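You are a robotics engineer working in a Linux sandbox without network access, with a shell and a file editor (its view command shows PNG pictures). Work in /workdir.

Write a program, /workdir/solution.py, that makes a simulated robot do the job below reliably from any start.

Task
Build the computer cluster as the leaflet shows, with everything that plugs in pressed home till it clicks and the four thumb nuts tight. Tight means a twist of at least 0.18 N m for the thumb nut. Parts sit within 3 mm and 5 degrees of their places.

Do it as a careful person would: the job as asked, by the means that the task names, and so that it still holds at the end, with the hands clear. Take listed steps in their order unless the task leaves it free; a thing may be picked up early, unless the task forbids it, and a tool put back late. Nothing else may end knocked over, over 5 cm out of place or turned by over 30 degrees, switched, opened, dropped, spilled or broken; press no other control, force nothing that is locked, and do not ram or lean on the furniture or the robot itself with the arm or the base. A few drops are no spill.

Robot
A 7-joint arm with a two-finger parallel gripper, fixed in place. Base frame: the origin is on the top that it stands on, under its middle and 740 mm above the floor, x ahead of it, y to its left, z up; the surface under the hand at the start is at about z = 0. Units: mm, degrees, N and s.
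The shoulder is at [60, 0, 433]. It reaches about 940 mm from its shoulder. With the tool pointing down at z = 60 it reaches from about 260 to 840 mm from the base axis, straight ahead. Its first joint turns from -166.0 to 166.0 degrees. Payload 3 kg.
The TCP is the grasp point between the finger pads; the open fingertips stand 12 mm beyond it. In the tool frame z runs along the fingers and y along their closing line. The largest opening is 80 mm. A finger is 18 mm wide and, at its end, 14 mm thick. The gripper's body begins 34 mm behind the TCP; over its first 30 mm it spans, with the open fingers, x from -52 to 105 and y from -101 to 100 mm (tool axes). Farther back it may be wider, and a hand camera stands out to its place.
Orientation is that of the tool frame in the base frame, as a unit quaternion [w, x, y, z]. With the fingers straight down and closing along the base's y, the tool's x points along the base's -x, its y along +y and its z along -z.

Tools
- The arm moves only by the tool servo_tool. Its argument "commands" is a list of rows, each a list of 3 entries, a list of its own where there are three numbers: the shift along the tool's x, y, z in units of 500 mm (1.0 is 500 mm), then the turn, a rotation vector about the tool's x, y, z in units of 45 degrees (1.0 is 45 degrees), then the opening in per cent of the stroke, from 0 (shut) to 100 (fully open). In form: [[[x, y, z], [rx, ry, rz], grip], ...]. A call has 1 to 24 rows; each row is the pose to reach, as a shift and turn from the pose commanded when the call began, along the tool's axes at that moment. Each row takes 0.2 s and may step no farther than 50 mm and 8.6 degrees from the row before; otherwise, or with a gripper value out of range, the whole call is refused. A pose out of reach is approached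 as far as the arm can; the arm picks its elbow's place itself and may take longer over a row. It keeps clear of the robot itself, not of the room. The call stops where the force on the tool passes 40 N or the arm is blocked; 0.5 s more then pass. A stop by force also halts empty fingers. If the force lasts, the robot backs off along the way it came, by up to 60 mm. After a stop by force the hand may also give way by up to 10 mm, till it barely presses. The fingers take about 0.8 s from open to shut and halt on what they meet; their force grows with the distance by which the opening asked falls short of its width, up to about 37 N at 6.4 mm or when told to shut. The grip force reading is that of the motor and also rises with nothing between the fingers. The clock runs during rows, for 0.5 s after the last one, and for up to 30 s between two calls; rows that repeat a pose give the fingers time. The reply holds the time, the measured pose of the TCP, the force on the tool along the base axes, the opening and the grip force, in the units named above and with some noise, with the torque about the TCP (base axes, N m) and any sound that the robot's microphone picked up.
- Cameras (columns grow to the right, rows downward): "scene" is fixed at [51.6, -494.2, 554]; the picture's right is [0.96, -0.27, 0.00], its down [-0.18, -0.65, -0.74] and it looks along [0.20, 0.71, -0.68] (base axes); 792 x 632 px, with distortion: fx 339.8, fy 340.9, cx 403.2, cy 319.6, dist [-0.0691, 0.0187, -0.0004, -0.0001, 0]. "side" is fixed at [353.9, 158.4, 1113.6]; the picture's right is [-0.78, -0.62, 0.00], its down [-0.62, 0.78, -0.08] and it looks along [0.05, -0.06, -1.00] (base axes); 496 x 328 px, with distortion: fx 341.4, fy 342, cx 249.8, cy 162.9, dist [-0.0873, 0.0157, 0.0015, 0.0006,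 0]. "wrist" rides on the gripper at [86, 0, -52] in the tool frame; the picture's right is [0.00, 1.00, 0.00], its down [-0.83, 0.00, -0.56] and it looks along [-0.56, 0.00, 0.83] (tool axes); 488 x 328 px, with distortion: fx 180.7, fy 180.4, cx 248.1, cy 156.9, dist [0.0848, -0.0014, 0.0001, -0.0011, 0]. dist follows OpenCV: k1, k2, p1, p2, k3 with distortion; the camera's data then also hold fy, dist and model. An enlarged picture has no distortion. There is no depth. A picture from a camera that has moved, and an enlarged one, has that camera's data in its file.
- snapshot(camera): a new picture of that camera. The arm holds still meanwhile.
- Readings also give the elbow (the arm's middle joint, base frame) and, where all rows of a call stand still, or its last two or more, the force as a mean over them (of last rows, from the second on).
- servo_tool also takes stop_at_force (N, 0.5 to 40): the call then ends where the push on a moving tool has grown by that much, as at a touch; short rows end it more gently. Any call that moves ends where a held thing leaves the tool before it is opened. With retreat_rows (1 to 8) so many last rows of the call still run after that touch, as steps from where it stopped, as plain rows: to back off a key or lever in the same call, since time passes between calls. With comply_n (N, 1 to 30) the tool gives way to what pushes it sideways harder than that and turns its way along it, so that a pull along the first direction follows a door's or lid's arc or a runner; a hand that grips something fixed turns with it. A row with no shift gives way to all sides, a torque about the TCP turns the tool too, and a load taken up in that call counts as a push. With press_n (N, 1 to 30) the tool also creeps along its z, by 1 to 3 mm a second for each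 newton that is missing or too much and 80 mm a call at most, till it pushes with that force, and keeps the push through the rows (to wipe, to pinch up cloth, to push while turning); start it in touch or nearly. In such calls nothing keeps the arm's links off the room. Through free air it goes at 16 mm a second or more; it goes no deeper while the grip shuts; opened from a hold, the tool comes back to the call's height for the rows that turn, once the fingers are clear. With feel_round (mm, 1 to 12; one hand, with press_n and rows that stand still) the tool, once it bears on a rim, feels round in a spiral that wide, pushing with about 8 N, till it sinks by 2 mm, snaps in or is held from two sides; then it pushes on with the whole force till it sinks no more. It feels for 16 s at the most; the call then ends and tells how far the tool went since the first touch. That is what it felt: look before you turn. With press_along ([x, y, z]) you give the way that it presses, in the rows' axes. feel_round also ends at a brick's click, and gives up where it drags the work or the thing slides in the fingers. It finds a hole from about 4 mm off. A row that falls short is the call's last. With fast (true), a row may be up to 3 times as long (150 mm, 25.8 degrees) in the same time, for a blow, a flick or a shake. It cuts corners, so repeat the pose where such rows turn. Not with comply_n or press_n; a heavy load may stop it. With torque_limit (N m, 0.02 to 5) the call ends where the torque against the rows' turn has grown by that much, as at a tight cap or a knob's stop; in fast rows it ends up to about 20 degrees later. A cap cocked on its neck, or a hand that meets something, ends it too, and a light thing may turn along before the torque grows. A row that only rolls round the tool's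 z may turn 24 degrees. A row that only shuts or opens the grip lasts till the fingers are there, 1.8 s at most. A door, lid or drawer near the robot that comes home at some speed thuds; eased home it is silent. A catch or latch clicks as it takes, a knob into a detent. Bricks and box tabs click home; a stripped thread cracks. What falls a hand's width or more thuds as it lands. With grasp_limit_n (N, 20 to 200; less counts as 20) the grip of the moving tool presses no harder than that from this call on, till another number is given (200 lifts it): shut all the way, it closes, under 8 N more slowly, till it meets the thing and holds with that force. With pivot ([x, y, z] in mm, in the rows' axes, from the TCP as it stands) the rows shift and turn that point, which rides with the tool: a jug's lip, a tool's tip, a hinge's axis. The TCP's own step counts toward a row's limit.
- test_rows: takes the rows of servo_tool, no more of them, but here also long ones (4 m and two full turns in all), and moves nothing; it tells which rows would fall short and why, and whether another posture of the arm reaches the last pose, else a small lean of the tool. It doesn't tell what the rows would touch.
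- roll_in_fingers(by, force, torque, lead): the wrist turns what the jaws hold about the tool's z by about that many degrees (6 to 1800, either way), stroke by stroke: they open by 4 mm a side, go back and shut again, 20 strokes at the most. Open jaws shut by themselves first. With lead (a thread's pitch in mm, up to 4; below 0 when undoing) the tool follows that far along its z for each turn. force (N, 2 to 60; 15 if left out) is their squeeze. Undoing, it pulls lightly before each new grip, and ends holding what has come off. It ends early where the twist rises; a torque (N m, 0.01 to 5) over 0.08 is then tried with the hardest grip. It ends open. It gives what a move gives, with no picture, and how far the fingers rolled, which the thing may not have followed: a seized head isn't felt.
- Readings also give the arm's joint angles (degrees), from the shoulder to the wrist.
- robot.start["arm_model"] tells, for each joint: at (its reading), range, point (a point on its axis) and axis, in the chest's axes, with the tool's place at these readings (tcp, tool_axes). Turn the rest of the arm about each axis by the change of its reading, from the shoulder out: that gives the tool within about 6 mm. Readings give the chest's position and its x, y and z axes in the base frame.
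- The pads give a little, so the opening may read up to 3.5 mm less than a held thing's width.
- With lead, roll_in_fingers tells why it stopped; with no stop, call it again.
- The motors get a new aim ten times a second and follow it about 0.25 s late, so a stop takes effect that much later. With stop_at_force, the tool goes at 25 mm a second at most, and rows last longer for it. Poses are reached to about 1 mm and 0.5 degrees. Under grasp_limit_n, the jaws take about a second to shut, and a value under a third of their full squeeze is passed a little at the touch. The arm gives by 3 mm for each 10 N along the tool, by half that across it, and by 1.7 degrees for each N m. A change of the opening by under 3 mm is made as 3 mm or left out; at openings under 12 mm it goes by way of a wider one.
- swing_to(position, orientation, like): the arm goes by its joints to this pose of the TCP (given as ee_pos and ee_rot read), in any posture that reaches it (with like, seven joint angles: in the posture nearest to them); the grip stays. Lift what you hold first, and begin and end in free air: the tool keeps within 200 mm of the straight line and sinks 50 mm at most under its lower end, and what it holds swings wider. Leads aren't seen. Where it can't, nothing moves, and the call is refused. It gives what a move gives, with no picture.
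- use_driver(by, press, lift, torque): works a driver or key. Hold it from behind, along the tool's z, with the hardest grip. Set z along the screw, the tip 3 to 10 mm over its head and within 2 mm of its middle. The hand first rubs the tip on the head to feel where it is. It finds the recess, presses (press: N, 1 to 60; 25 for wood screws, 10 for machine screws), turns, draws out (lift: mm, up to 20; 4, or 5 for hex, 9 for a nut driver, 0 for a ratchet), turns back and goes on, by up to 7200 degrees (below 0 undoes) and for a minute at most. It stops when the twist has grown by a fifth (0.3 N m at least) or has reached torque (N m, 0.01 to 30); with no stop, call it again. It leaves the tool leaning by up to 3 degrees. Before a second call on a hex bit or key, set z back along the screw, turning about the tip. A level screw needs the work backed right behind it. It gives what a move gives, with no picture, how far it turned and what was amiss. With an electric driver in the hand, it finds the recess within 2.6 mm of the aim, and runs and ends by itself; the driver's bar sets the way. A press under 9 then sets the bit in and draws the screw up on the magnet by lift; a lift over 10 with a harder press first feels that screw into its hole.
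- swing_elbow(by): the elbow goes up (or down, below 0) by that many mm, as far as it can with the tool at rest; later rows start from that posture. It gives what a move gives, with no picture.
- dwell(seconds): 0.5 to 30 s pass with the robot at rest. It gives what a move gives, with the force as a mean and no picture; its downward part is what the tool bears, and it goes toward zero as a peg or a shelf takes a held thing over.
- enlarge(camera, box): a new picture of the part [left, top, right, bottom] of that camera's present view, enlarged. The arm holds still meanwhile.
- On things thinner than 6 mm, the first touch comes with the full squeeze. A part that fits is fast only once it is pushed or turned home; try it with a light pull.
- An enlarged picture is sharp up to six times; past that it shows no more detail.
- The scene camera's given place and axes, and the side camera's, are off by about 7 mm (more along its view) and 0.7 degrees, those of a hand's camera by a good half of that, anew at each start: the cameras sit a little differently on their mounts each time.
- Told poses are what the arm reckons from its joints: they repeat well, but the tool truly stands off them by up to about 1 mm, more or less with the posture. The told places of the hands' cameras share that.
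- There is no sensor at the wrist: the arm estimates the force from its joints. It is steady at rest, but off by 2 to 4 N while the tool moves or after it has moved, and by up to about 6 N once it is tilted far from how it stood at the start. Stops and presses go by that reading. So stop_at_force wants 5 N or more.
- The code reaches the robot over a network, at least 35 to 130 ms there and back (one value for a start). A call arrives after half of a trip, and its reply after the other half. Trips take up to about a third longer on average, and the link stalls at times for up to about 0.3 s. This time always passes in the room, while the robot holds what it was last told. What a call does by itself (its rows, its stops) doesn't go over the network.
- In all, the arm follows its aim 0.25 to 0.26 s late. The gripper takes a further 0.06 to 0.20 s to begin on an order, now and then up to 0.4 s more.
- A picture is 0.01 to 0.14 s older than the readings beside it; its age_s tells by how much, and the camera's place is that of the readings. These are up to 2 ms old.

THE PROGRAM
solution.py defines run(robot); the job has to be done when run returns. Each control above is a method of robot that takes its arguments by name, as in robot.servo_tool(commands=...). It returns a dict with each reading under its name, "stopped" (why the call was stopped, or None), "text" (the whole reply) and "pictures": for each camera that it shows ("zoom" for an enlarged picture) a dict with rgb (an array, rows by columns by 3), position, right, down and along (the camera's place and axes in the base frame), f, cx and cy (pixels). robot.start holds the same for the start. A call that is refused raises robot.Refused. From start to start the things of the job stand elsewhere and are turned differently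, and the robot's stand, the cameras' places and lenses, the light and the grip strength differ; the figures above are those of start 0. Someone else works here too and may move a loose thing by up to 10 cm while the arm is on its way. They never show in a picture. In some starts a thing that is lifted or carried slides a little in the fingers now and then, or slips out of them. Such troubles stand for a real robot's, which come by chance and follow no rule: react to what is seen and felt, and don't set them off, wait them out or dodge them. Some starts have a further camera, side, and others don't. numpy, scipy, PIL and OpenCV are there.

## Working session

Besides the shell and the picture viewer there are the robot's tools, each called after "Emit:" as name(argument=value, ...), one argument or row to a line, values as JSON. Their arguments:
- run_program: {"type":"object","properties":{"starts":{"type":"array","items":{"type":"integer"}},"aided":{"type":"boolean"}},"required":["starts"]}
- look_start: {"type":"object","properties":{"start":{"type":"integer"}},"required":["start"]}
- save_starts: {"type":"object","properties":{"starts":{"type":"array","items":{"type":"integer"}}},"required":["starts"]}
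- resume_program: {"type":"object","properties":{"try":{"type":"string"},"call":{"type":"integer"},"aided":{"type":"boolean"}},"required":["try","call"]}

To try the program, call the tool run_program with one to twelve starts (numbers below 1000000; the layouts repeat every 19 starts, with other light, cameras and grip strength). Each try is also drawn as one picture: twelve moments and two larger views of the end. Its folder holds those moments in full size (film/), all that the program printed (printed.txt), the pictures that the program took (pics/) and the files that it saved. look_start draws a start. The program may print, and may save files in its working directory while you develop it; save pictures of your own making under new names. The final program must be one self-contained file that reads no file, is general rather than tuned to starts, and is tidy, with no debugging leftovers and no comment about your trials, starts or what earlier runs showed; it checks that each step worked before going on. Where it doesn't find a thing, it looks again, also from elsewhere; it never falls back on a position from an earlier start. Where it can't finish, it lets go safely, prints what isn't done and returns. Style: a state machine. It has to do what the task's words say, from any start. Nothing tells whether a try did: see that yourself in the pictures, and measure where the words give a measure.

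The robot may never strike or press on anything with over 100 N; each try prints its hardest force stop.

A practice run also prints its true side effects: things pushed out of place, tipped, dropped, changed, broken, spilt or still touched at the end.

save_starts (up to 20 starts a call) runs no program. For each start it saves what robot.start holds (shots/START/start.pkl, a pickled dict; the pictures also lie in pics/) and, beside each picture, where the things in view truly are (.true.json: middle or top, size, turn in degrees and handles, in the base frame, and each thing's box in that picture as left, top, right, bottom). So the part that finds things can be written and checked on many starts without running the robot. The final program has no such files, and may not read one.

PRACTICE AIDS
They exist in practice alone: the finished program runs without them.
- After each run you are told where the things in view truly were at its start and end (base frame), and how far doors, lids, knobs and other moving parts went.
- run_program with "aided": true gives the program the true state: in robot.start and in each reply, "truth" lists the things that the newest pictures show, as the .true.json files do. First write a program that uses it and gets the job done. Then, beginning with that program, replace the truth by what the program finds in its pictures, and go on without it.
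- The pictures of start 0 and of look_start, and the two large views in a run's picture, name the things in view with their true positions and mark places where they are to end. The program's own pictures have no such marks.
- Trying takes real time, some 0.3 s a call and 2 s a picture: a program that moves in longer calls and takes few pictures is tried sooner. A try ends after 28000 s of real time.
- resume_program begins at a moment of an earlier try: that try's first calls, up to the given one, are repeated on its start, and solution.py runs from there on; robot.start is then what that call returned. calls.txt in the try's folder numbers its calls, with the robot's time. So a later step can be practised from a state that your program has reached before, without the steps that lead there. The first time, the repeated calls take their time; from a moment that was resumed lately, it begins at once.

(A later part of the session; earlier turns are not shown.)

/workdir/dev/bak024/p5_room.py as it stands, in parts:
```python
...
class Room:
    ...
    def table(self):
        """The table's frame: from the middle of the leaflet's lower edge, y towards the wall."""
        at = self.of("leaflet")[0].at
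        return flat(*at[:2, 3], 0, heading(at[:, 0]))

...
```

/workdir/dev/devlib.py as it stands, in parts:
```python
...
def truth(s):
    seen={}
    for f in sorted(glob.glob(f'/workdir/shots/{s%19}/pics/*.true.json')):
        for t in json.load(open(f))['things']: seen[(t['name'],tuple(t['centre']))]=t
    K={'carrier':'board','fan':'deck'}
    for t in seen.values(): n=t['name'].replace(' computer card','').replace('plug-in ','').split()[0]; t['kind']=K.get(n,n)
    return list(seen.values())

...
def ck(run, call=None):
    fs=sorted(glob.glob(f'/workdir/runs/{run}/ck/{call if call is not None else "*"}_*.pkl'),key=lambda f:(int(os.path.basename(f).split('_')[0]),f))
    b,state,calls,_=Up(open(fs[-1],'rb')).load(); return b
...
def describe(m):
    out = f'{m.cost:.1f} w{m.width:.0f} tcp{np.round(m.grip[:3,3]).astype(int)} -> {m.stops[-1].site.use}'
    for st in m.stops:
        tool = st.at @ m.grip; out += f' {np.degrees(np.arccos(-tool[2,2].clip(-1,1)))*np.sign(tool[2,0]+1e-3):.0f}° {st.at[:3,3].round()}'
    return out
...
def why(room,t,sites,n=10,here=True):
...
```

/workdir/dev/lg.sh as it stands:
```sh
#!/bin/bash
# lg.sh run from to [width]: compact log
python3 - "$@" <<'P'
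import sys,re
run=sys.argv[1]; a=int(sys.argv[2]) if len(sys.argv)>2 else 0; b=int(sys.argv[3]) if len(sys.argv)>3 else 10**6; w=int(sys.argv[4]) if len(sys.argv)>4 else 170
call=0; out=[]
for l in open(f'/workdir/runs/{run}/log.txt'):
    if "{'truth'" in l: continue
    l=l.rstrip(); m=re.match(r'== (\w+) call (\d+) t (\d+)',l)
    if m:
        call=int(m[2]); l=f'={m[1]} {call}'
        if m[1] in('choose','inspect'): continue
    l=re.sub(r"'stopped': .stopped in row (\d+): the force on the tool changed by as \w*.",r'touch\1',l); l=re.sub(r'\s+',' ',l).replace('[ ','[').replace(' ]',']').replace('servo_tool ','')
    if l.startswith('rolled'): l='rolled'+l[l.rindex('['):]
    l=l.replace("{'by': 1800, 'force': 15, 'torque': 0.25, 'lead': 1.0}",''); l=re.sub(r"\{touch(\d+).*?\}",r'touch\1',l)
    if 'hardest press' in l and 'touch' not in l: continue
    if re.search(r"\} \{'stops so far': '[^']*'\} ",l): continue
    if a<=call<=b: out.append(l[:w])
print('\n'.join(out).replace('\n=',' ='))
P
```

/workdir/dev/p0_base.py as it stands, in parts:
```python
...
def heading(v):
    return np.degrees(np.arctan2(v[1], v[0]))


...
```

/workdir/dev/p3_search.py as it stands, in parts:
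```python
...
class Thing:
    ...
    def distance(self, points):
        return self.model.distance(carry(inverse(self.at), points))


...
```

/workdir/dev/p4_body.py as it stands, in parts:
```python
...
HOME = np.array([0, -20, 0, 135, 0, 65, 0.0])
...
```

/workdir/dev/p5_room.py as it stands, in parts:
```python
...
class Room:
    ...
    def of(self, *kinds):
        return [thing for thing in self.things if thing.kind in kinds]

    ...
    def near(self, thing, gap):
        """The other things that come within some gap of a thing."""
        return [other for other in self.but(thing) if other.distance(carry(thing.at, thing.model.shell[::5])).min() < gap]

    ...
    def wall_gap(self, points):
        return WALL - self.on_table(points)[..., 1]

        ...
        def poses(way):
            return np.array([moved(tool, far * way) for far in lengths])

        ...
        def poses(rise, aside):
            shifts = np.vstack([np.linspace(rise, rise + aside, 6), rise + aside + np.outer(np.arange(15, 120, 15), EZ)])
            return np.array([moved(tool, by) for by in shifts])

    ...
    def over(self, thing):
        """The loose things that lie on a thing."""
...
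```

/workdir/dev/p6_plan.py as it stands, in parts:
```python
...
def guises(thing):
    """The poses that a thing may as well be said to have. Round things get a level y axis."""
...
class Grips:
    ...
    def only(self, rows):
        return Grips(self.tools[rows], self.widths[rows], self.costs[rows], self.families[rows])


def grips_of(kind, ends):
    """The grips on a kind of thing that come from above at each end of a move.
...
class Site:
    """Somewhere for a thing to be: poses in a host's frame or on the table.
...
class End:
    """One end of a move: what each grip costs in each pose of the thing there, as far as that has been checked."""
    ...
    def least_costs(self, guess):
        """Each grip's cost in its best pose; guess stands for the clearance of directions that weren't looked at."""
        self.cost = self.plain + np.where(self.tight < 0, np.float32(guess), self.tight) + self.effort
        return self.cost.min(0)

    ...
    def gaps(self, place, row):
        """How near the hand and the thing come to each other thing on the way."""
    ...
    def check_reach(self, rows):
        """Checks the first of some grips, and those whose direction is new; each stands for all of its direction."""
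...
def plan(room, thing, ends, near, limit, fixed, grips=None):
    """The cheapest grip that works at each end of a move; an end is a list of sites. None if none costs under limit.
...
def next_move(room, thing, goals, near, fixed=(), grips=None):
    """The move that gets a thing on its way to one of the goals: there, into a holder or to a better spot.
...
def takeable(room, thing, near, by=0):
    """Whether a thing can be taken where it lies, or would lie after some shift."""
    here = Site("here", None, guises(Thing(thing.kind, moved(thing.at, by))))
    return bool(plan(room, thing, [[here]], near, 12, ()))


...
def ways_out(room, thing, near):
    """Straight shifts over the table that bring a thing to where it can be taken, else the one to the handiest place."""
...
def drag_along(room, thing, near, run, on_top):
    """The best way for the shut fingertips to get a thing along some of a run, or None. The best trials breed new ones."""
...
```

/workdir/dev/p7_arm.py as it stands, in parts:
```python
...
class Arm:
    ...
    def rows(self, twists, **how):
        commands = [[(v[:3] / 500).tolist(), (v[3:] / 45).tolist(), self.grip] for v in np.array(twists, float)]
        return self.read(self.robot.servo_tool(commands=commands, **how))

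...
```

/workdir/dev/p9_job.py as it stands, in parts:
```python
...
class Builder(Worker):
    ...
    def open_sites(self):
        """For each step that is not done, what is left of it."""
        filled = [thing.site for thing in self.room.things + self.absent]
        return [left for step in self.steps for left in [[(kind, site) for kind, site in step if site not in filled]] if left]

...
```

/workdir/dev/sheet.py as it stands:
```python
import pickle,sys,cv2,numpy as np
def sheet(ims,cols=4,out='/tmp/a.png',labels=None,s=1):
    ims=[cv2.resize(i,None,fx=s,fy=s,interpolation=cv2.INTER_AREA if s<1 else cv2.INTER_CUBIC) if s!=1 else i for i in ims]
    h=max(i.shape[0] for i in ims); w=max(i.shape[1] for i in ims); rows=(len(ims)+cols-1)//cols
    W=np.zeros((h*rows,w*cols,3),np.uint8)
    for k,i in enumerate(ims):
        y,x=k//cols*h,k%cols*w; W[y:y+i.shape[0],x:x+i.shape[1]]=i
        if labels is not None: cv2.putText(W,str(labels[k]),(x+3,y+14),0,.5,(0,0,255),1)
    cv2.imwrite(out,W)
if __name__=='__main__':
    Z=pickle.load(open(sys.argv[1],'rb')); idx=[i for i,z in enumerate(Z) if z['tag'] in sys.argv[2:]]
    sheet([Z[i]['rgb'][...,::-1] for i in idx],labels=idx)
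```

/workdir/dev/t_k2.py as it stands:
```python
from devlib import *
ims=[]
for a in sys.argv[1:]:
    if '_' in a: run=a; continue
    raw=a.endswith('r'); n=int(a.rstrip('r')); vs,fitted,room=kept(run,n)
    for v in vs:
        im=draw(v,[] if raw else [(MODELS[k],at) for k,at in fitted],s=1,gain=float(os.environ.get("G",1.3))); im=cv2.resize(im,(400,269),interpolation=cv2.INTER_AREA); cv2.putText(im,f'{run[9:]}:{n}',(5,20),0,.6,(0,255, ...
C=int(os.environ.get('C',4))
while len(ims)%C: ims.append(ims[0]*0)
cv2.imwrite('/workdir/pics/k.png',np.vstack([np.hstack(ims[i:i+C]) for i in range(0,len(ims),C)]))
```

```bash
cd /workdir/dev; grep -E "nut|PRESS|FAULT" ../runs/028_start68/log.txt | grep -v -E "load nut|note nut|glance nut" | sed -E 's/ +/ /g' | cut -c1-220 | head -30; ls ../runs/028_start68/film; python3 - <<'E'
from devlib import *
print([(t['name'],t['centre']) for t in truth(11) if 'nut' in t['name'] or 'spacer' in t['name']])
E
```

```text
hunt [('nut', [545.0, -47.0, 8.0], 0.68), ('nut', [404.0, -89.0, 12.0], 0.66), ('nut', [410.0, -172.0, 10.0], 0.59), ('nut', [337.0, -57.0, 8.0], 0.52), ('nut', [333.0, -71.0, 15.0], 0.21)]
[3] close nut [337.41 -56.6 12.01] 0.73 moved [ 7.03 119.29] up [-0.16 0.66 0.74 6.12]
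FAULT the blue is not where it was
FAULT the blue is not in the fingers
PICK nut 6.2 w25 tcp[ 2 0 19] -> table -8° [343. -58. 6.] 35° [100. 500. 0.]
[336] close nut [ 99.26 500.64 9.08] 0.85 moved [1.69 3.21] up [ 0. -0. 1. 1.08]
PICK nut 2.3 w25 tcp[ 0 0 17] -> goal -0° [ 99. 501. 1.] -0° [335. 150. 81.]
[347] close nut [541.86 -48.33 8.87] 0.75 moved [3.67 5.07] up [-0.01 -0.02 1. 0.87]
PICK nut 2.2 w25 tcp[ 0 0 17] -> goal 1° [542. -49. 1.] -0° [233. 151. 82.]
[357] close nut [401.23 -88.93 12.47] 0.7 moved [ 2.98 10.29] up [-0.02 0.01 1. 4.47]
PICK nut 2.5 w25 tcp[ 0 0 16] -> goal -1° [401. -89. 4.] 0° [333. 352. 81.]
[367] close nut [ 405. -175.75 11.44] 0.6 moved [ 20.66 178.89] up [ 0.01 1. 0.02 11.32]
PICK nut 10.0 w25 tcp[-12 0 17] -> table 54° [ 404. -184. 11.] -35° [ 475. -300. 0.]
[373] close nut [ 476.19 -300.28 8.74] 0.71 moved [ 17.55 178.41] up [-0.01 0.03 -1. 16.74]
DRAG nut False [[ 0. 0. -1. ]
[374] close nut [ 394.11 -355.28 9.07] 0.72 moved [22.54 0.86] up [-0.01 0.02 -1. 17.06]
DRAG nut False [[ 0. 0. -1. ]
[375] close nut [ 323.6 -439.31 9.07] 0.0 moved [ 16. 179.09] up [0. 0. 1. 1.07]
[376] hunt [('nut', [300.0, -369.0, 0.0], 0.0), ('nut', [252.0, -369.0, 0.0], 0.0)]
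hunt [('nut', [220.0, 245.0, 10.0], 0.0), ('nut', [338.0, 154.0, 81.0], 0.0)]
hunt [('nut', [235.0, 145.0, 91.0], 0.07), ('nut', [329.0, 351.0, 81.0], 0.0)]
hunt [('nut', [329.0, 354.0, 81.0], 0.0), ('nut', [338.0, 151.0, 81.0], 0.0)]
00_0s.png
01_56s.png
02_175s.png
03_274s.png
04_430s.png
05_809s.png
06_997s.png
07_1362s.png
08_1673s.png
09_2063s.png
10_2826s.png
11_3024s.png
[('spacer tube', [435.0, 344.0, 30.0]), ('spacer tube', [185.0, 314.0, 30.0]), ('spacer tube', [345.0, -227.0, 30.0]), ('spacer tube', [448.0, 16.0, 34.0])]
```

```bash
cd /workdir/dev; C=4 python3 t_k2.py 028_start44 120 && cp ../pics/k.png ../pics/a.png; C=4 python3 t_k2.py 028_start59 295 312 && cp ../pics/k.png ../pics/b.png; C=4 python3 t_k2.py 028_start68 367 373 && cp ../pics/k.png ../pics/c.png; C=4 python3 t_k2.py 028_start42 81 && cp ../pics/k.png ../pics/d.png; python3 - <<'E'
import cv2,numpy as np
ims=[cv2.imread(f'/workdir/pics/{n}.png') for n in 'adbc']
print([i.shape for i in ims])
top=np.hstack([ims[0][:,:800],ims[1][:,:800]])
cv2.imwrite('/workdir/pics/k.png',np.vstack([top,ims[2],ims[3]]))
E
./lg.sh 028_start59 1500 1700 200 | grep -n -A28 "PICK power 2.3" | grep -v "travel \[0"
```

```text
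[(269, 1600, 3), (269, 1600, 3), (269, 1600, 3), (269, 1600, 3)]
38:PICK power 2.3 w38 tcp[0 0 33] -> goal 0° [422. -227. 14.] 0° [297. 67. 27.]
40-[266] glance power 0.47 [0.52 0.35 -0.27] [0.01 0.32 0.14]
41-at grip [-0.2 -0.13 -0.35 0.07 0.3 0.13]
42-[267] note power 0.53 [-0.08 -0. -0.09 0. -0.32 -0.] 36.8 =lift 1596
43-[268] load power 0.91 [-0. 0. 0.] 36.8
44-[269] note power 0.66 [-1.18 0.17 0.3 0.11 1.62 -0.04] 36.8 =bring 1599
46- REFUSED 1600 swing_to {'position': [365.051, 84.284, 146.866], 'orientation': [-0.005, 0.708, -0.706, -0.007], 'like': [44.122, 26.818, -40.043, 143.541, -129.317, -23.327, 48.897]} from [11.3 27.6 -
47- ! 1604 {'stop_at_force': 12} {'stopped': 'stopped in row 2: the held thing left the tool; the commande'} [0.0, -1.1, 0.8]
48-FAULT the hand met something =recover 1604 =search_near 1605
53-[270] hunt [('power', [298.0, 84.0, 27.0], 0.31), ('power', [294.0, 126.0, 28.0], 0.27)]
56-[271] close power [296.01 93.57 35.76] 0.34 moved [12.94 101.97] up [0.06 0.98 0.17 33.99] =search_table 1636
```

View /workdir/pics/k.png

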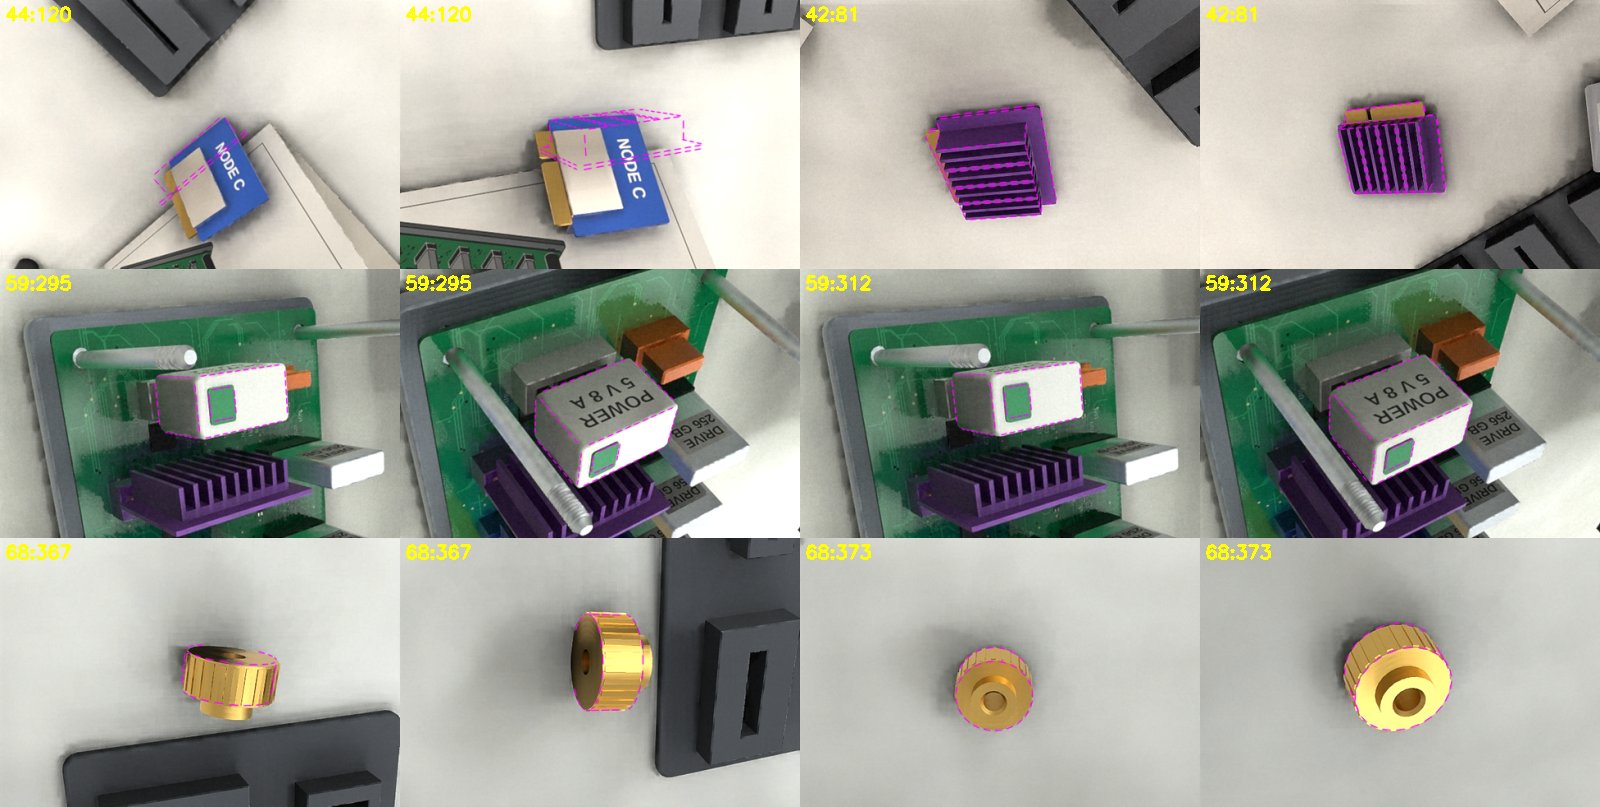

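```bash
cd /workdir/dev; sed -n '1,30p;196,267p' p1_models.py | cut -c1-170; grep -n "def likeness" -A32 p2_vision.py; grep -n "def discount" -B1 -A22 p2_vision.py
```

```text
# ----------------------------------------------------------------------------- models

class Solid:
    """A box, or an upright cylinder within that box. One without thickness is a mark on a face."""

    def __init__(self, x, y, z, colour=None, round=False, hard=True, edges=True, corner=1.0, bevel=0.0):
        lo, hi = np.array([r if np.ndim(r) else (r, r) for r in (x, y, z)], float).T
        self.lo, self.hi, self.middle, self.half = lo, hi, (lo + hi) / 2, (hi - lo) / 2
        self.mark = self.half.min() == 0
        self.colour, self.round, self.corner, self.edges, self.bevel = colour, round, corner + bevel, edges, bevel
        self.hard, self.corners = hard and not self.mark, lattice(*zip(lo, hi))
        self.facing = -1 if self.middle[np.argmin(self.half)] < 0 else 1

    def edge_samples(self, step):
        """Rows of point, tangent, the normals of both faces, a cylinder's radius for its outline, and the bevel."""
        rows = []
        if self.round:
            radius = self.half[0]
            for a in spread(0, 2 * np.pi, min(step / radius, 0.6)):
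                out = np.array([np.cos(a), np.sin(a), 0])
                for end in ([1] if self.mark else [-1, 1]):
                    point = self.middle + radius * out + end * self.half[2] * EZ
                    rows.append(np.r_[point, np.cross(EZ, out), end * EZ, EZ if self.mark else out, 0, self.bevel])
            if not self.mark:
                for z, side in lattice(spread(self.lo[2] + 1, self.hi[2] - 1, step), [-radius, radius]):
                    rows.append(np.r_[self.middle[:2], z, EZ, 0 * EZ, 0 * EZ, side, 0])
            return rows
        for k in range(3):
            if self.half[k] < self.corner + 0.7:
                continue
    top = (BOARD_TOP, SOCKET_TOP)
    solids = [Solid((-111, 111), (-61, 61), (0, BOARD_TOP), "green", corner=5)]
    solids += [cylinder(x, y, 6.6, BOARD_TOP) for x, y in STUDS]
    for colour, (x, y) in CARD_SOCKETS.items():
        solids += slotted(x, y, (13.2, 54), (3.8, 46.5), top, colour)
    for x, y in DRIVE_SOCKETS:
        solids += slotted(x, y, (10.8, 30), (5.3, 22.4), top, "black")
    solids += slotted(*POWER_SOCKET, (14.2, 36.2), (5.5, 27.5), top, "pale")
    return Model(solids + slotted(*FUSE_SOCKET, (10.2, 24.2), (3.5, 17.7), top, "orange"), 8)


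def card_tray_model():
    solids = [Solid((-98.3, 98.3), (-61, 61), (1.5, 3.5), "dark", corner=6)]
    for card, drive in zip(CARD_HOLDERS, DRIVE_HOLDERS):
        solids += slotted(*card, (30, 62), (3.1, 46.8), (3.5, HOLDER_TOP), "dark")
        solids += slotted(*drive, (20, 36), (4.2, 21.7), (3.5, HOLDER_TOP), "dark")
    return Model(solids, 8)


def power_tray_model():
    solids = [Solid((-116.3, 116.3), (-55.2, 55.2), (1.5, 3.5), "dark", corner=6)]
    solids += slotted(*POWER_HOLDER, (26, 44), (5.4, 27.8), (3.5, HOLDER_TOP), "dark")
    solids += slotted(*FUSE_HOLDER, (14, 26), (2.2, 18), (3.5, HOLDER_TOP), "dark")
    return Model(solids + [cylinder(x, 28, 5.6, (3.5, 17.5)) for x in (-94, -48, -2, 44)], 6)


def base_model():
    solids = [Solid((-117.6, 117.6), (-67.8, 67.8), (0.5, 9.5), "steel", corner=8)]
    for x, y in STUDS:
        solids += [cylinder(x, y, 12.7, (9.5, BOARD_SEAT)), cylinder(x, y, 5.4, (BOARD_SEAT, 76)),
                   cylinder(x, y, 6, (76, 87.7)), cylinder(x, y, 3.5, (87.7, STUD_TOP))]
    return Model(solids, 6)


def deck_model():
    solids = [Solid((-7, 7), (-32, 32), (DECK_TOP, 23), "black", corner=4),
              Solid((-111, 111), (-61, 61), (0, DECK_TOP), "pale", corner=6)]
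    solids += [Solid(about(x, 50), (-25, 25), (DECK_TOP, 13), "grille", corner=4) for x in (-54.5, 54.5)]
    return Model(solids + [cylinder(x, y, 6.6, DECK_TOP) for x, y in STUDS], 8)


def leaflet_model():
    """An A3 sheet on its prop; y runs up from the middle of its lower edge."""
    cells = [Solid((x, x + 101), (93, 268), 0, corner=3) for x in (-202, -101, 0, 101)]
    drawings = [Solid(about(x, 46), about(y, 16), 0, "green", edges=False) for x, y in ((-48, 222), (52, 208), (153, 208))]
    prop = [Solid((-210, 210), (0.58 * depth - 11.1, 297 - 1.7 * depth), (-depth, -1), edges=False) for depth in (2, 40, 80, 120)]
    return Model([Solid((-210, 210), (0, 297), (-2, 0)), *prop, Solid((-202, 202), (8, 181), 0), *cells, *drawings,
                  Solid((39, 158), (13, 84), 0), *(cylinder(x, y, 10, 0, "brass") for x, y in lattice([47, 150], [20, 77]))], 12)


MODELS = {
    **{colour: card_model(colour) for colour in CARD_COLOURS},
    "drive": Model([Solid((-5.1, 5.1), (-14.8, 14.8), (0, 36.1), "pale", bevel=0.8),
                    Solid((-1.1, 1.1), (-10.2, 10.2), (-6, 0), "black", bevel=0.4),
                    *(Solid(x, (-12.05, 12.05), (12.1, 28.2)) for x in (-5.1, 5.1)),
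                    *(Solid(x, (-10, 10), (14.5, 25.5), "print", edges=False) for x in (-5.1, 5.1))], 3.5),
    "power": Model([Solid((-10, 10), (-19, 19), (0, 26.5), "pale", bevel=1.2),
                    *(Solid((-1.6, 1.6), y, (-5.7, 0), "black", bevel=0.3) for y in ((-13.4, 3.8), (6.6, 13.4))),
                    Solid((-5, 5), (4, 14), 26.5, "green"),
                    *(Solid(x, (-12, 12), (7, 19), "print", edges=False) for x in (-10, 10))], 3.5),
    "fuse": Model([Solid((-3.4, 3.4), (-9.2, 9.2), (0, 13), "orange"), Solid((-0.5, 0.5), (-8.2, 8.2), (-6, 0), "pale")], 2),
    "spacer": Model([cylinder(0, 0, 15, (0, 60), "black")], 3),
    "nut": Model([cylinder(0, 0, 25.4, (5, 16), "brass"), cylinder(0, 0, 14, (0, 5), edges=False),
                  cylinder(0, 0, 6.4, 16)], 4),
    "board": board_model(), "deck": deck_model(), "base": base_model(),
    "card tray": card_tray_model(), "power tray": power_tray_model(), "leaflet": leaflet_model(),
    "table": Model([Solid(about(0, TABLE[0]), (WALL - TABLE[1], WALL), z, edges=z == 0) for z in ((-20, 0), 0)], 15),
    "cluster": Model([Solid((-111, 111), (-61, 61), (0, 72))], 12),
    "stand": Model([Solid((-180, 147), (-127, 217), (68, 100)), Solid((-200, -180), (-127, 217), (100, 900))], 12),
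}


233:def likeness(model, poses, views, grain, samples=60):
234-    """How well the model, in each of many like poses, explains the pictures; grain is the mm that don't matter.
235-
236-    With fewer than ten samples only the colours count.
237-    """
238-    outline, due = np.zeros((2, len(poses)))
239-    met, weights = np.zeros((2, len(model.colours), len(poses)))
240-    middles = carry(poses, [model.middle])[:, 0]
241-    for view in views:
242-        rows = np.flatnonzero(view.inside(view.project(middles), -model.radius * view.scale(view.ground(view.size / 2, 10))))
243-        if not len(rows):
244-            continue
245-        middle = middles[rows].mean(0)
246-        level = int(np.clip(np.round(np.log2(grain * view.scale(middle) / 1.6)), 0, 5))
247-        sight = unit(view.eye - middle) @ poses[rows[0], :3, :3]
248-        rims, ends, patches = model.look_from(tuple(np.round(sight * 4)), samples)
249-        lens = np.array([[view.f, 0, view.centre[0]], [0, view.f, view.centre[1]], [0, 0, 2 ** level]]) @ inverse(view.camera)[:3]
250-        lens = np.float32(lens @ poses[rows]).transpose(1, 0, 2).reshape(-1, 4)
251-
252-        def project(points):
253-            x, y, z = (lens @ points).reshape(3, len(rows), -1)
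254-            z = 1 / np.maximum(z, 1)
255-            return x * z, y * z
256-
257-        x, y = project(rims)
258-        right, bottom = (view.size - 1) / 2 ** level
259-        share = (view.read("clear", level, x, y) + ((x >= 0) & (y >= 0) & (x <= right) & (y <= bottom))).mean(1) / 2
260-        due[rows] += share
261-        for name, points, weight in patches:
262-            met[model.colours.index(name), rows] += weight * view.read(name, level, *project(points)).mean(1)
263-            weights[model.colours.index(name), rows] += weight * share
264-        if samples >= 10:
265-            found = view.read("edges", level, x, y)
44-
45:    def discount(self, known):
46-        """Sets the things whose colours are not to count for any other."""
47-        self.known, self.maps = known, {key: found for key, found in self.maps.items() if key[0] in ("edges", "clear") and key[1]}
48-
49-    def project(self, points):
50-        c = (points - self.eye) @ self.axes
51-        return c[..., :2] / np.maximum(c[..., 2:], 1) * self.f + self.centre
52-
53-    def inside(self, pixels, margin=2):
54-        return ((pixels >= margin) & (pixels <= self.size - 1 - margin)).all(-1)
55-
56-    def shows(self, point, radius):
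57-        return self.inside(self.project(point), -radius * self.scale(point))
58-
59-    def sees(self, points, covers):
60-        """Which points neither the hand nor one of some things hides."""
61-        seen = np.ones(len(points), bool)
62-        for cover, place in [(self.hand, self.tool), *((other.model, other.at) for other in covers)]:
63-            back = inverse(place)
64-            seen[seen] = ~cover.hides(carry(back, points[seen]), carry(back, self.eye))
65-        return seen
66-
67-    def ground(self, pixels, z):
```

```bash
cd /workdir/dev; grep -n "def card_model" -A14 p1_models.py | cut -c1-170; sed -n '265,273p' p2_vision.py; sed -n '76,160p' p2_vision.py | cut -c1-170
```

```text
187:def card_model(colour):
188-    """Like all plug-in parts it stands along z with its tab below z = 0. Its fins face +x."""
189-    fins = [Solid(12.2, about(y, 1.9), (0, 35.8), colour) for y in (-10.6, 0, 10.6)]
190-    return Model([Solid((0.75, 12.2), (-22.1, 22.1), (0, 35.8), colour), Solid((-0.75, 0.75), (-28, 28), (0, 42), colour),
191-                  Solid((-0.75, 0.75), (-22.3, 22.3), (-7, 0), "brass"),
192-                  Solid((-3.7, -0.75), (-20, 20), (4, 23), edges=False)] + fins, 5)
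193-
194-
195-def board_model():
196-    top = (BOARD_TOP, SOCKET_TOP)
197-    solids = [Solid((-111, 111), (-61, 61), (0, BOARD_TOP), "green", corner=5)]
198-    solids += [cylinder(x, y, 6.6, BOARD_TOP) for x, y in STUDS]
199-    for colour, (x, y) in CARD_SOCKETS.items():
200-        solids += slotted(x, y, (13.2, 54), (3.8, 46.5), top, colour)
201-    for x, y in DRIVE_SOCKETS:
            found = view.read("edges", level, x, y)
            x, y = np.subtract(project(ends), (x, y))
            outline[rows] += ((found[..., 0] * (y * y - x * x) - found[..., 1] * (2 * x * y)) / (x * x + y * y + 1e-6)).mean(1)
    shares = np.clip(met / (weights + 1e-3), 0, 1)
    colour = np.exp((weights * np.log(shares + 0.05)).sum(0) / (weights.sum(0) + 1e-3)) - 0.05
    like_table = weights[np.equal(model.colours, "pale")].sum(0) / (weights.sum(0) + 1e-3)
    colour = colour.clip(0) * np.minimum(weights.sum(0) / 0.9, 1) * (1 - 0.7 * like_table ** 4)
    return np.sqrt(colour * outline.clip(0) / np.maximum(due, 0.9)) if samples >= 10 else colour

    def outline(self, shapes, grow):
        """A mask of convex shapes, each given by its corners."""
        mask = np.zeros(self.rgb.shape[:2], np.uint8)
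        for corners in shapes:
            if ((corners - self.eye) @ self.axes[:, 2]).min() > 10:
                cv2.fillConvexPoly(mask, cv2.convexHull(self.project(corners).round().astype(np.int32)), 1)
        return cv2.dilate(mask, np.ones((2 * int(grow) + 1,) * 2, np.uint8))

    def packed(self, name, level):
        """A map of the picture in bytes, halved level times: its edges' directions, what is in the clear, or a colour."""
        if (name, level) not in self.maps:
            if name == "edges":
                found = self.edge_layer(level) * self.layer("clear", level)[..., None]
            elif level > 1:
                found = cv2.pyrDown(self.layer(name, level - 1))
            elif name == "clear":
                found = self.clear_layer(level)
            else:
                found = self.colour_layer(name, level) * self.layer("clear", level)
            self.maps[name, level] = np.uint8(127.0 * found + 128.5)
        return self.maps[name, level]

    def layer(self, name, level):
        return (self.packed(name, level) - np.float32(128)) / 127

    def read(self, name, level, x, y):
        """A map's values at some of its pixels; nought outside the picture."""
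        return (cv2.remap(self.packed(name, level), x, y, cv2.INTER_LINEAR, borderValue=(128, 128)) - np.float32(128)) / 127

    def reduced(self, level):
        rgb = self.rgb
        for _ in range(level):
            rgb = cv2.pyrDown(rgb)
        return np.float32(rgb)

    @lru_cache(maxsize=8)
    def tone(self, level):
        return cv2.GaussianBlur(np.log(self.reduced(level) + 40), (0, 0), 0.7 if level == 0 else 0.3)

    def clear_layer(self, level):
        clear = 1 - self.outline([carry(self.tool, finger.corners) for finger in self.hand.fingers], 2 + self.scale(self.tool[:3, 3]))
        if self.hidden:
            rows, columns = (spread(0, end, 10) for end in self.size[::-1])
            hidden = self.hidden(self.ground(lattice(rows, columns)[:, ::-1], 10), self.eye).reshape(len(rows), -1)
            clear = clear * (1 - cv2.resize(np.float32(cv2.dilate(np.uint8(hidden), None)), tuple(self.size)))
        return clear[::level + 1, ::level + 1]

    def edge_layer(self, level):
        x, y = (cv2.Sobel(self.tone(level), -1, *order, scale=1 / 8) for order in ((1, 0), (0, 1)))
        even, odd = (cv2.transform(product, np.ones((1, 3))) for product in (x * x - y * y, 2 * x * y))
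        strength = cv2.magnitude(even, odd) + (0.025 * 1.3 ** level) ** 2
        return cv2.GaussianBlur(cv2.merge([even / strength, odd / strength]), (0, 0), 0.8)

    def colour_layer(self, name, level):
        if name == "grille":
            return np.maximum(self.layer("black", level), self.layer("print", level))
        scale = self.scale(self.ground(self.size / 2, 10))
        shapes = [carry(thing.at, solid.corners) for thing in self.known if self.shows(thing.middle, thing.model.radius)
                  for solid in thing.model.solids
                  if solid.colour == name or name in LOOKS_LIKE.get(solid.colour, ()) and solid.half[2] > 1.5]
        free = 1 - self.outline(shapes, 1 + scale)[::level + 1, ::level + 1] if shapes else 1
        rgb = self.reduced(0 if name == "print" else level)
        balanced = cv2.transform(rgb, np.c_[np.diag(1 / self.white), 2 / self.white])
        hue, saturation, brightness = cv2.split(cv2.cvtColor(balanced, cv2.COLOR_RGB2HSV))
        if name == "print":
            paper = cv2.morphologyEx(brightness, cv2.MORPH_CLOSE, np.ones((2 * int(scale + 1) + 1,) * 2, np.uint8))
            ink = within(1 - brightness / paper, (0.14, 9), 0.1) * (paper > 0.5) * (saturation < 0.25)
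            ink = cv2.GaussianBlur(cv2.pyrDown(ink) if level else ink, (0, 0), 2 * scale / (level + 1))
            return within(ink, (0.17, 9), 0.2) * free
        hues, saturations, brightnesses = COLOURS[name]
        found = within(saturation, saturations, 0.4 * saturations[0] if hues else 0.1) * within(brightness, brightnesses, 0.1)
        return found * free * (within(hue - 360 * np.float32(hue > 330), hues, 5) if hues else 1)


def table_colour(views):
    pixels = np.vstack([view.rgb[::8, ::8].reshape(-1, 3) for view in views]).astype(float)
    brightness = pixels.sum(1)
    lo, hi = np.percentile(brightness, [55, 85])
    return np.median(pixels[(brightness >= lo) & (brightness <= hi)], axis=0)


def sample(image, pixels):
    return cv2.remap(image, pixels.astype(np.float32), None, cv2.INTER_LINEAR, borderMode=cv2.BORDER_REPLICATE)
```

```bash
cd /workdir/dev; grep -n -E "spacer|FAULT|PICK" ../runs/028_start59/log.txt | grep -v -E "glance|note|load " | sed -E 's/ +/ /g' | cut -c1-190 | head -44
```

```text
46:hunt [('spacer', [579.0, -252.0, 29.0], 0.85), ('spacer', [199.0, -263.0, 33.0], 0.84), ('spacer', [397.0, 254.0, 31.0], 0.7), ('spacer', [327.0, 9.0, 31.0], 0.59), ('spacer', [195.0, -28
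107:PICK drive 3.4 w42 tcp[11 0 15] -> table 3° [105. 352. 6.] 0° [ 67. -387. 5.]
135:PICK drive 2.3 w30 tcp[11 0 4] -> table 0° [100. 427. 5.] 0° [ 62. 708. 5.]
163:PICK board 3.3 w13 tcp[ 8 1 16] -> goal 0° [174. 440. -1.] 0° [283. 150. 16.]
175:FAULT the board is not in the fingers
197:[27] close spacer [414.67 253.22 30.74] 0.18 moved [16.85 4.06] up [-0.06 0. 1. 0.8 ]
206:[28] hunt [('spacer', [430.0, 426.0, 12.0], 0.41), ('spacer', [426.0, 380.0, 23.0], 0.4)]
211:[29] close spacer [430.74 426.67 11.47] 0.27 moved [0.66 4.83] up [ 0.02 1. 0.02 10.77]
226:hunt [('spacer', [437.0, 211.0, 19.0], 0.42), ('spacer', [437.0, 255.0, 21.0], 0.35)]
231:[30] close spacer [436.13 214.72 9.03] 0.38 moved [7.64 7.51] up [0. 1. 0.01 8.77]
234:PICK board 3.2 w13 tcp[ 8 -2 16] -> goal 2° [414. 263. 15.] 0° [283. 150. 16.]
268:PICK yellow 5.9 w44 tcp[17 0 22] -> holder -25° [441. 291. 4.] 65° [429. 401. 16.]
279:FAULT the yellow is not in the fingers
297:PICK red 6.3 w44 tcp[17 0 34] -> holder 50° [365. 545. 4.] -40° [429. 449. 16.]
327:PICK red 2.1 w13 tcp[ 6 0 40] -> goal 0° [428. 449. 13.] 0° [304. 222. 27.]
356:PICK purple 7.1 w44 tcp[18 0 24] -> holder 50° [459. 565. 3.] -40° [428. 450. 16.]
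380:PICK purple 3.1 w13 tcp[ 6 0 40] -> goal 0° [429. 450. 14.] 0° [305. 102. 28.]
410:PICK blue 6.7 w44 tcp[18 0 27] -> holder 50° [383. 50. 3.] -40° [428. 450. 16.]
434:PICK blue 2.1 w13 tcp[ 6 0 40] -> goal -0° [429. 450. 14.] 0° [304. 142. 28.]
463:PICK yellow 6.4 w56 tcp[-2 0 16] -> holder -27° [433. 390. 18.] 45° [428. 498. 16.]
466:FAULT the yellow is not where it was
475:PICK yellow 6.2 w56 tcp[-2 0 22] -> goal 60° [433. 389. 21.] -10° [304. 182. 27.]
504:PICK drive 5.9 w30 tcp[13 0 19] -> holder -30° [ 63. 710. 5.] 60° [364. 450. 16.]
539:PICK drive 1.6 w10 tcp[ 0 0 32] -> goal -5° [365. 449. 14.] -5° [246. 222. 27.]
569:PICK drive 6.2 w30 tcp[13 0 19] -> holder -30° [ 67. -387. 5.] 60° [364. 449. 16.]
593:PICK drive 1.7 w10 tcp[ 0 0 32] -> goal 5° [365. 449. 14.] 5° [247. 182. 28.]
625:PICK drive 6.2 w30 tcp[13 0 19] -> holder -30° [ 87. 246. 5.] 60° [364. 449. 16.]
649:PICK drive 1.7 w10 tcp[ 0 0 32] -> goal 5° [364. 450. 13.] 5° [247. 143. 28.]
678:PICK drive 9.4 w30 tcp[12 0 8] -> table 0° [412. 180. 4.] 0° [160. 500. 5.]
699:PICK drive 6.0 w30 tcp[13 0 19] -> holder -30° [160. 501. 5.] 60° [365. 449. 16.]
723:PICK drive 1.6 w10 tcp[ 0 0 32] -> goal -5° [364. 449. 14.] -5° [247. 101. 28.]
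752:PICK fuse 12.6 w18 tcp[13 0 3] -> table -3° [478. 43. 2.] 0° [172. 500. 3.]
773:PICK fuse 15.4 w18 tcp[11 0 8] -> table -2° [172. 500. 2.] 0° [ 97. 498. 3.]
794:PICK fuse 10.7 w18 tcp[-13 0 15] -> holder 50° [ 98. 499. 3.] -40° [429. 449. 16.]
818:PICK fuse 3.1 w7 tcp[ 0 0 21] -> goal -5° [428. 450. 14.] -5° [258. 67. 27.]
829:FAULT the fuse is not in the fingers
846:PICK fuse 11.2 w18 tcp[-13 0 15] -> holder 50° [525. 266. 3.] -40° [429. 402. 16.]
870:PICK fuse 3.8 w7 tcp[ 0 0 21] -> goal -5° [428. 401. 14.] -5° [258. 67. 27.]
900:PICK power 7.7 w38 tcp[9 0 0] -> table 0° [399. -54. 14.] 0° [165. 500. 10.]
928:PICK power 5.1 w38 tcp[12 0 16] -> holder -35° [166. 500. 10.] 55° [ 422. -227. 16.]
963:PICK power 2.3 w38 tcp[ 0 0 33] -> goal 0° [ 422. -227. 14.] 0° [297. 67. 27.]
975:FAULT the hand met something
1004:hunt [('spacer', [304.0, 154.0, 23.0], 0.37), ('spacer', [308.0, 227.0, 39.0], 0.36)]
1014:[273] close spacer [306.97 152.86 40.51] 0.42 moved [33.52 87.27] up [ 0.11 0.09 0.99 10.83]
```

```bash
cd /workdir/dev; sed -n '60,100p' devlib.py | cut -c1-200; cat > t_42.py <<'E'
from devlib import *
b=ck('028_start42'); room=b.room; t=room.of('purple')[0]
print(t.at.round(2), t.doubt, t.moves, len(t.failed), [o.kind for o in room.over(t)], [(o.kind,o.doubt) for o in room.near(t,60)])
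goals=[s for k,s in b.open_sites()[0]][:1]
print('table',room.table[:3,3],heading(room.table[:,0]),'wall gap',room.wall_gap(t.middle), 'reach', np.linalg.norm((t.middle-room.chain.shoulder)[:2]))
t0=time.time(); m=next_move(room,t,goals,b.q,(t,)); print(m and describe(m), time.time()-t0)
print('takeable',takeable(room,t,b.q))
m=plan(room,t,[[Site("here",None,guises(t))]],b.q,40,()); print(m and describe(m))
print(ways_out(room,t,b.q))
E
python3 t_42.py
```

```text
    for sites in ends:
        g=g.only(np.isfinite(End(room,t,sites,g,HOME,()).plain.min(0))); print('grips',len(g.costs),'fam',len(set(g.families)))
    E=[End(room,t,s,g,HOME,()) for s in ends]
    tot=g.costs+sum(e.least_costs(.3) for e in E)
    rows=np.argsort(tot); lead=rows[np.sort(np.unique(g.families[rows],return_index=True)[1])]
    for e in E: e.check_reach(lead)
    for r in lead[:n]:
        out=f'{tot[r]:.1f} w{g.widths[r]:.0f} {g.tools[r][:3,3].round()}'
        for e in E:
            p=e.cost[:,r].argmin(); gp=e.gaps(p,r); tool=e.poses[p]@g.tools[r]
            out+=f' | tilt {np.degrees(np.arccos(-tool[2,2])):.0f} eff {e.effort[p,r]:.1f} '+str({(k.kind if k else None):round(float(v),1) for k,v in gp.items() if v<3})
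        print(out)
[[  0.     0.56  -0.83 546.29]
 [ -0.     0.83   0.56 662.72]
 [  1.    -0.    -0.     3.45]
 [  0.     0.     0.     1.  ]] 0.0 0 0 [] [('leaflet', 1.5), ('card tray', 0.0)]
table [516.94 351.57  -0.  ] -89.76734928753866 wall gap 213.89168058474456 reach 821.3310466198906
None 2.2400693893432617
takeable False
None
[array([-22.23, -61.08,   0.  ]), array([-28.67,  20.08,   0.  ])]
```

```bash
cd /workdir/dev; cat >> t_42.py <<'E'
print({(o.kind):round(float(o.distance(t.corners).min())) for o in room.near(t,120)})
why(room,t,[Site("here",None,guises(t))],n=0)
here=[Site("here",None,guises(t))]; g=grips_of(t.kind,[here]); g=g.only(np.isfinite(End(room,t,here,g,HOME,()).plain.min(0)))
e=End(room,t,here,g,b.q,()); tot=g.costs+e.least_costs(.3); rows=np.argsort(tot); lead=rows[np.sort(np.unique(g.families[rows],return_index=True)[1])]
e.check_reach(lead)
for r in lead:
    if np.isfinite(e.effort[0,r]) or r in lead[:5]:
        tool=e.poses[0]@g.tools[r]; gp=e.gaps(0,r)
        print(f'{tot[r]:.1f} w{g.widths[r]:.0f} z{tool[:3,2].round(2)} x{tool[:3,0].round(2)} eff {e.effort[0,r]:.1f}',{(k.kind if k else None):round(float(v),1) for k,v in gp.items() if v<3})
for run in ways_out(room,t,b.q):
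    for top in (False,True):
        t0=time.time(); d=drag_along(room,t,b.q,run,top); print(run,top,d and d.length,time.time()-t0)
E
python3 t_42.py | tail -40; python3 topv.py 2>&1 | head -5; cat topv.py | head -30
```

```text
[[  0.     0.56  -0.83 546.29]
 [ -0.     0.83   0.56 662.72]
 [  1.    -0.    -0.     3.45]
 [  0.     0.     0.     1.  ]] 0.0 0 0 [] [('leaflet', 1.5), ('card tray', 0.0)]
table [516.94 351.57  -0.  ] -89.76734928753866 wall gap 213.89168058474456 reach 821.3310466198906
None 2.182617425918579
takeable False
None
[array([-22.23, -61.08,   0.  ]), array([-28.67,  20.08,   0.  ])]
{'leaflet': 48, 'card tray': 32, 'drive': 66}
grips 8944 fam 86
grips 8944 fam 86
1.3 w36 z[-0.  0. -1.] x[-0.56 -0.83  0.  ] eff inf {'leaflet': -0.3, 'purple': 1.6}
1.3 w44 z[-0.  0. -1.] x[-0.83  0.56 -0.  ] eff inf {'purple': 1.6}
1.3 w44 z[-0.  0. -1.] x[ 0.83 -0.56  0.  ] eff inf {'purple': 1.6}
1.3 w36 z[-0.  0. -1.] x[ 0.56  0.83 -0.  ] eff inf {'leaflet': -0.3, 'purple': 1.6}
1.4 w44 z[ 0.07 -0.05 -1.  ] x[ 0.83 -0.55  0.09] eff inf {'purple': 2.0}
1.6 w36 z[ 0.19  0.28 -0.94] x[0.52 0.78 0.34] eff 0.6 {'leaflet': -16.6, 'purple': 1.2}
1.6 w36 z[ 0.19  0.28 -0.94] x[-0.52 -0.78 -0.34] eff 0.6 {'leaflet': -16.6, 'purple': 1.2}
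1.7 w36 z[ 0.23  0.35 -0.91] x[0.5  0.75 0.42] eff 0.4 {'leaflet': -20.4, 'purple': 0.5}
1.7 w36 z[ 0.23  0.35 -0.91] x[-0.5  -0.75 -0.42] eff 0.4 {'leaflet': -20.4, 'drive': 2.0, 'purple': 0.5}
1.8 w36 z[ 0.28  0.42 -0.87] x[0.48 0.72 0.5 ] eff 0.4 {'leaflet': -21.7, 'purple': 1.2}
1.8 w36 z[ 0.28  0.42 -0.87] x[-0.48 -0.72 -0.5 ] eff 0.4 {'leaflet': -21.7, 'card tray': -1.3, 'drive': -5.2, 'purple': 1.2}
1.9 w36 z[ 0.32  0.48 -0.82] x[0.46 0.68 0.57] eff 0.4 {'leaflet': -24.6, 'purple': 0.9}
2.0 w36 z[ 0.36  0.53 -0.77] x[0.43 0.64 0.64] eff 0.4 {'leaflet': -26.4, 'purple': 0.3}
2.0 w36 z[ 0.32  0.48 -0.82] x[-0.46 -0.68 -0.57] eff 0.4 {'leaflet': -24.6, 'card tray': -7.0, 'drive': -11.9, 'purple': 0.9}
2.1 w36 z[ 0.39  0.59 -0.71] x[0.39 0.59 0.71] eff 0.5 {'leaflet': -28.7, 'purple': 0.6}
2.2 w36 z[ 0.43  0.64 -0.64] x[0.36 0.53 0.77] eff 0.6 {'leaflet': -29.2, 'purple': 1.3}
5.8 w36 z[ 0.36  0.53 -0.77] x[-0.43 -0.64 -0.64] eff 0.4 {'leaflet': -25.5, 'card tray': -7.0, 'drive': -12.1}
[-22.23 -61.08   0.  ] False None 11.062615633010864
[-22.23 -61.08   0.  ] True None 25.011130809783936
[-28.67  20.08   0.  ] False None 17.684879541397095
[-28.67  20.08   0.  ] True None 24.74862027168274
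[184.53  89.45   7.91] [-0.97  0.24  0.  ] 0 0
Traceback (most recent call last):
  File "/workdir/dev/topv.py", line 16, in <module>
    why(r,t,free_spots(r,t,0,None),6)
            ~~~~~~~~~~^^^^^^^^^^^^
from devlib import *
def topview(room,c,R=260,S=600):
    s=S/(2*R); im=np.full((S,S,3),255,'u1'); P=lambda p:np.c_[S/2+(p[:,0]-c[0])*s,S/2-(p[:,1]-c[1])*s].astype(np.int32)
    for t in room.things:
        for so in t.model.solids:
            if so.hard: cv2.polylines(im,[cv2.convexHull(P(carry(t.at,so.corners)))],True,(0,0,0),1)
        cv2.putText(im,t.kind,tuple(P(t.middle[None])[0]),0,.45,(0,0,255),1)
        if t.kind in PLUGS: cv2.arrowedLine(im,tuple(P(t.middle[None])[0]),tuple(P(carry(t.at,[[0,0,-20]]))[0]),(255,0,0),1)
    for b,r in zip(room.chain.trunk,room.chain.radii): cv2.circle(im,tuple(P(b[None])[0]),int(r*s),(0,160,0),1)
    return im
if __name__=='__main__':
  ims=[]
  for run,kind,p in(('024_start32','blue',(185,90)),('024_start21','drive',(131,229))):
    b=ck(run); r=b.room; t=min(r.of(kind),key=lambda t:np.linalg.norm(t.middle[:2]-p)); print(t.middle,t.at[:3,2],t.moves,len(t.failed))
    ims.append(topview(r,t.middle))
    why(r,t,free_spots(r,t,0,None),6)
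  cv2.imwrite('/workdir/pics/k.png',np.hstack(ims))
```

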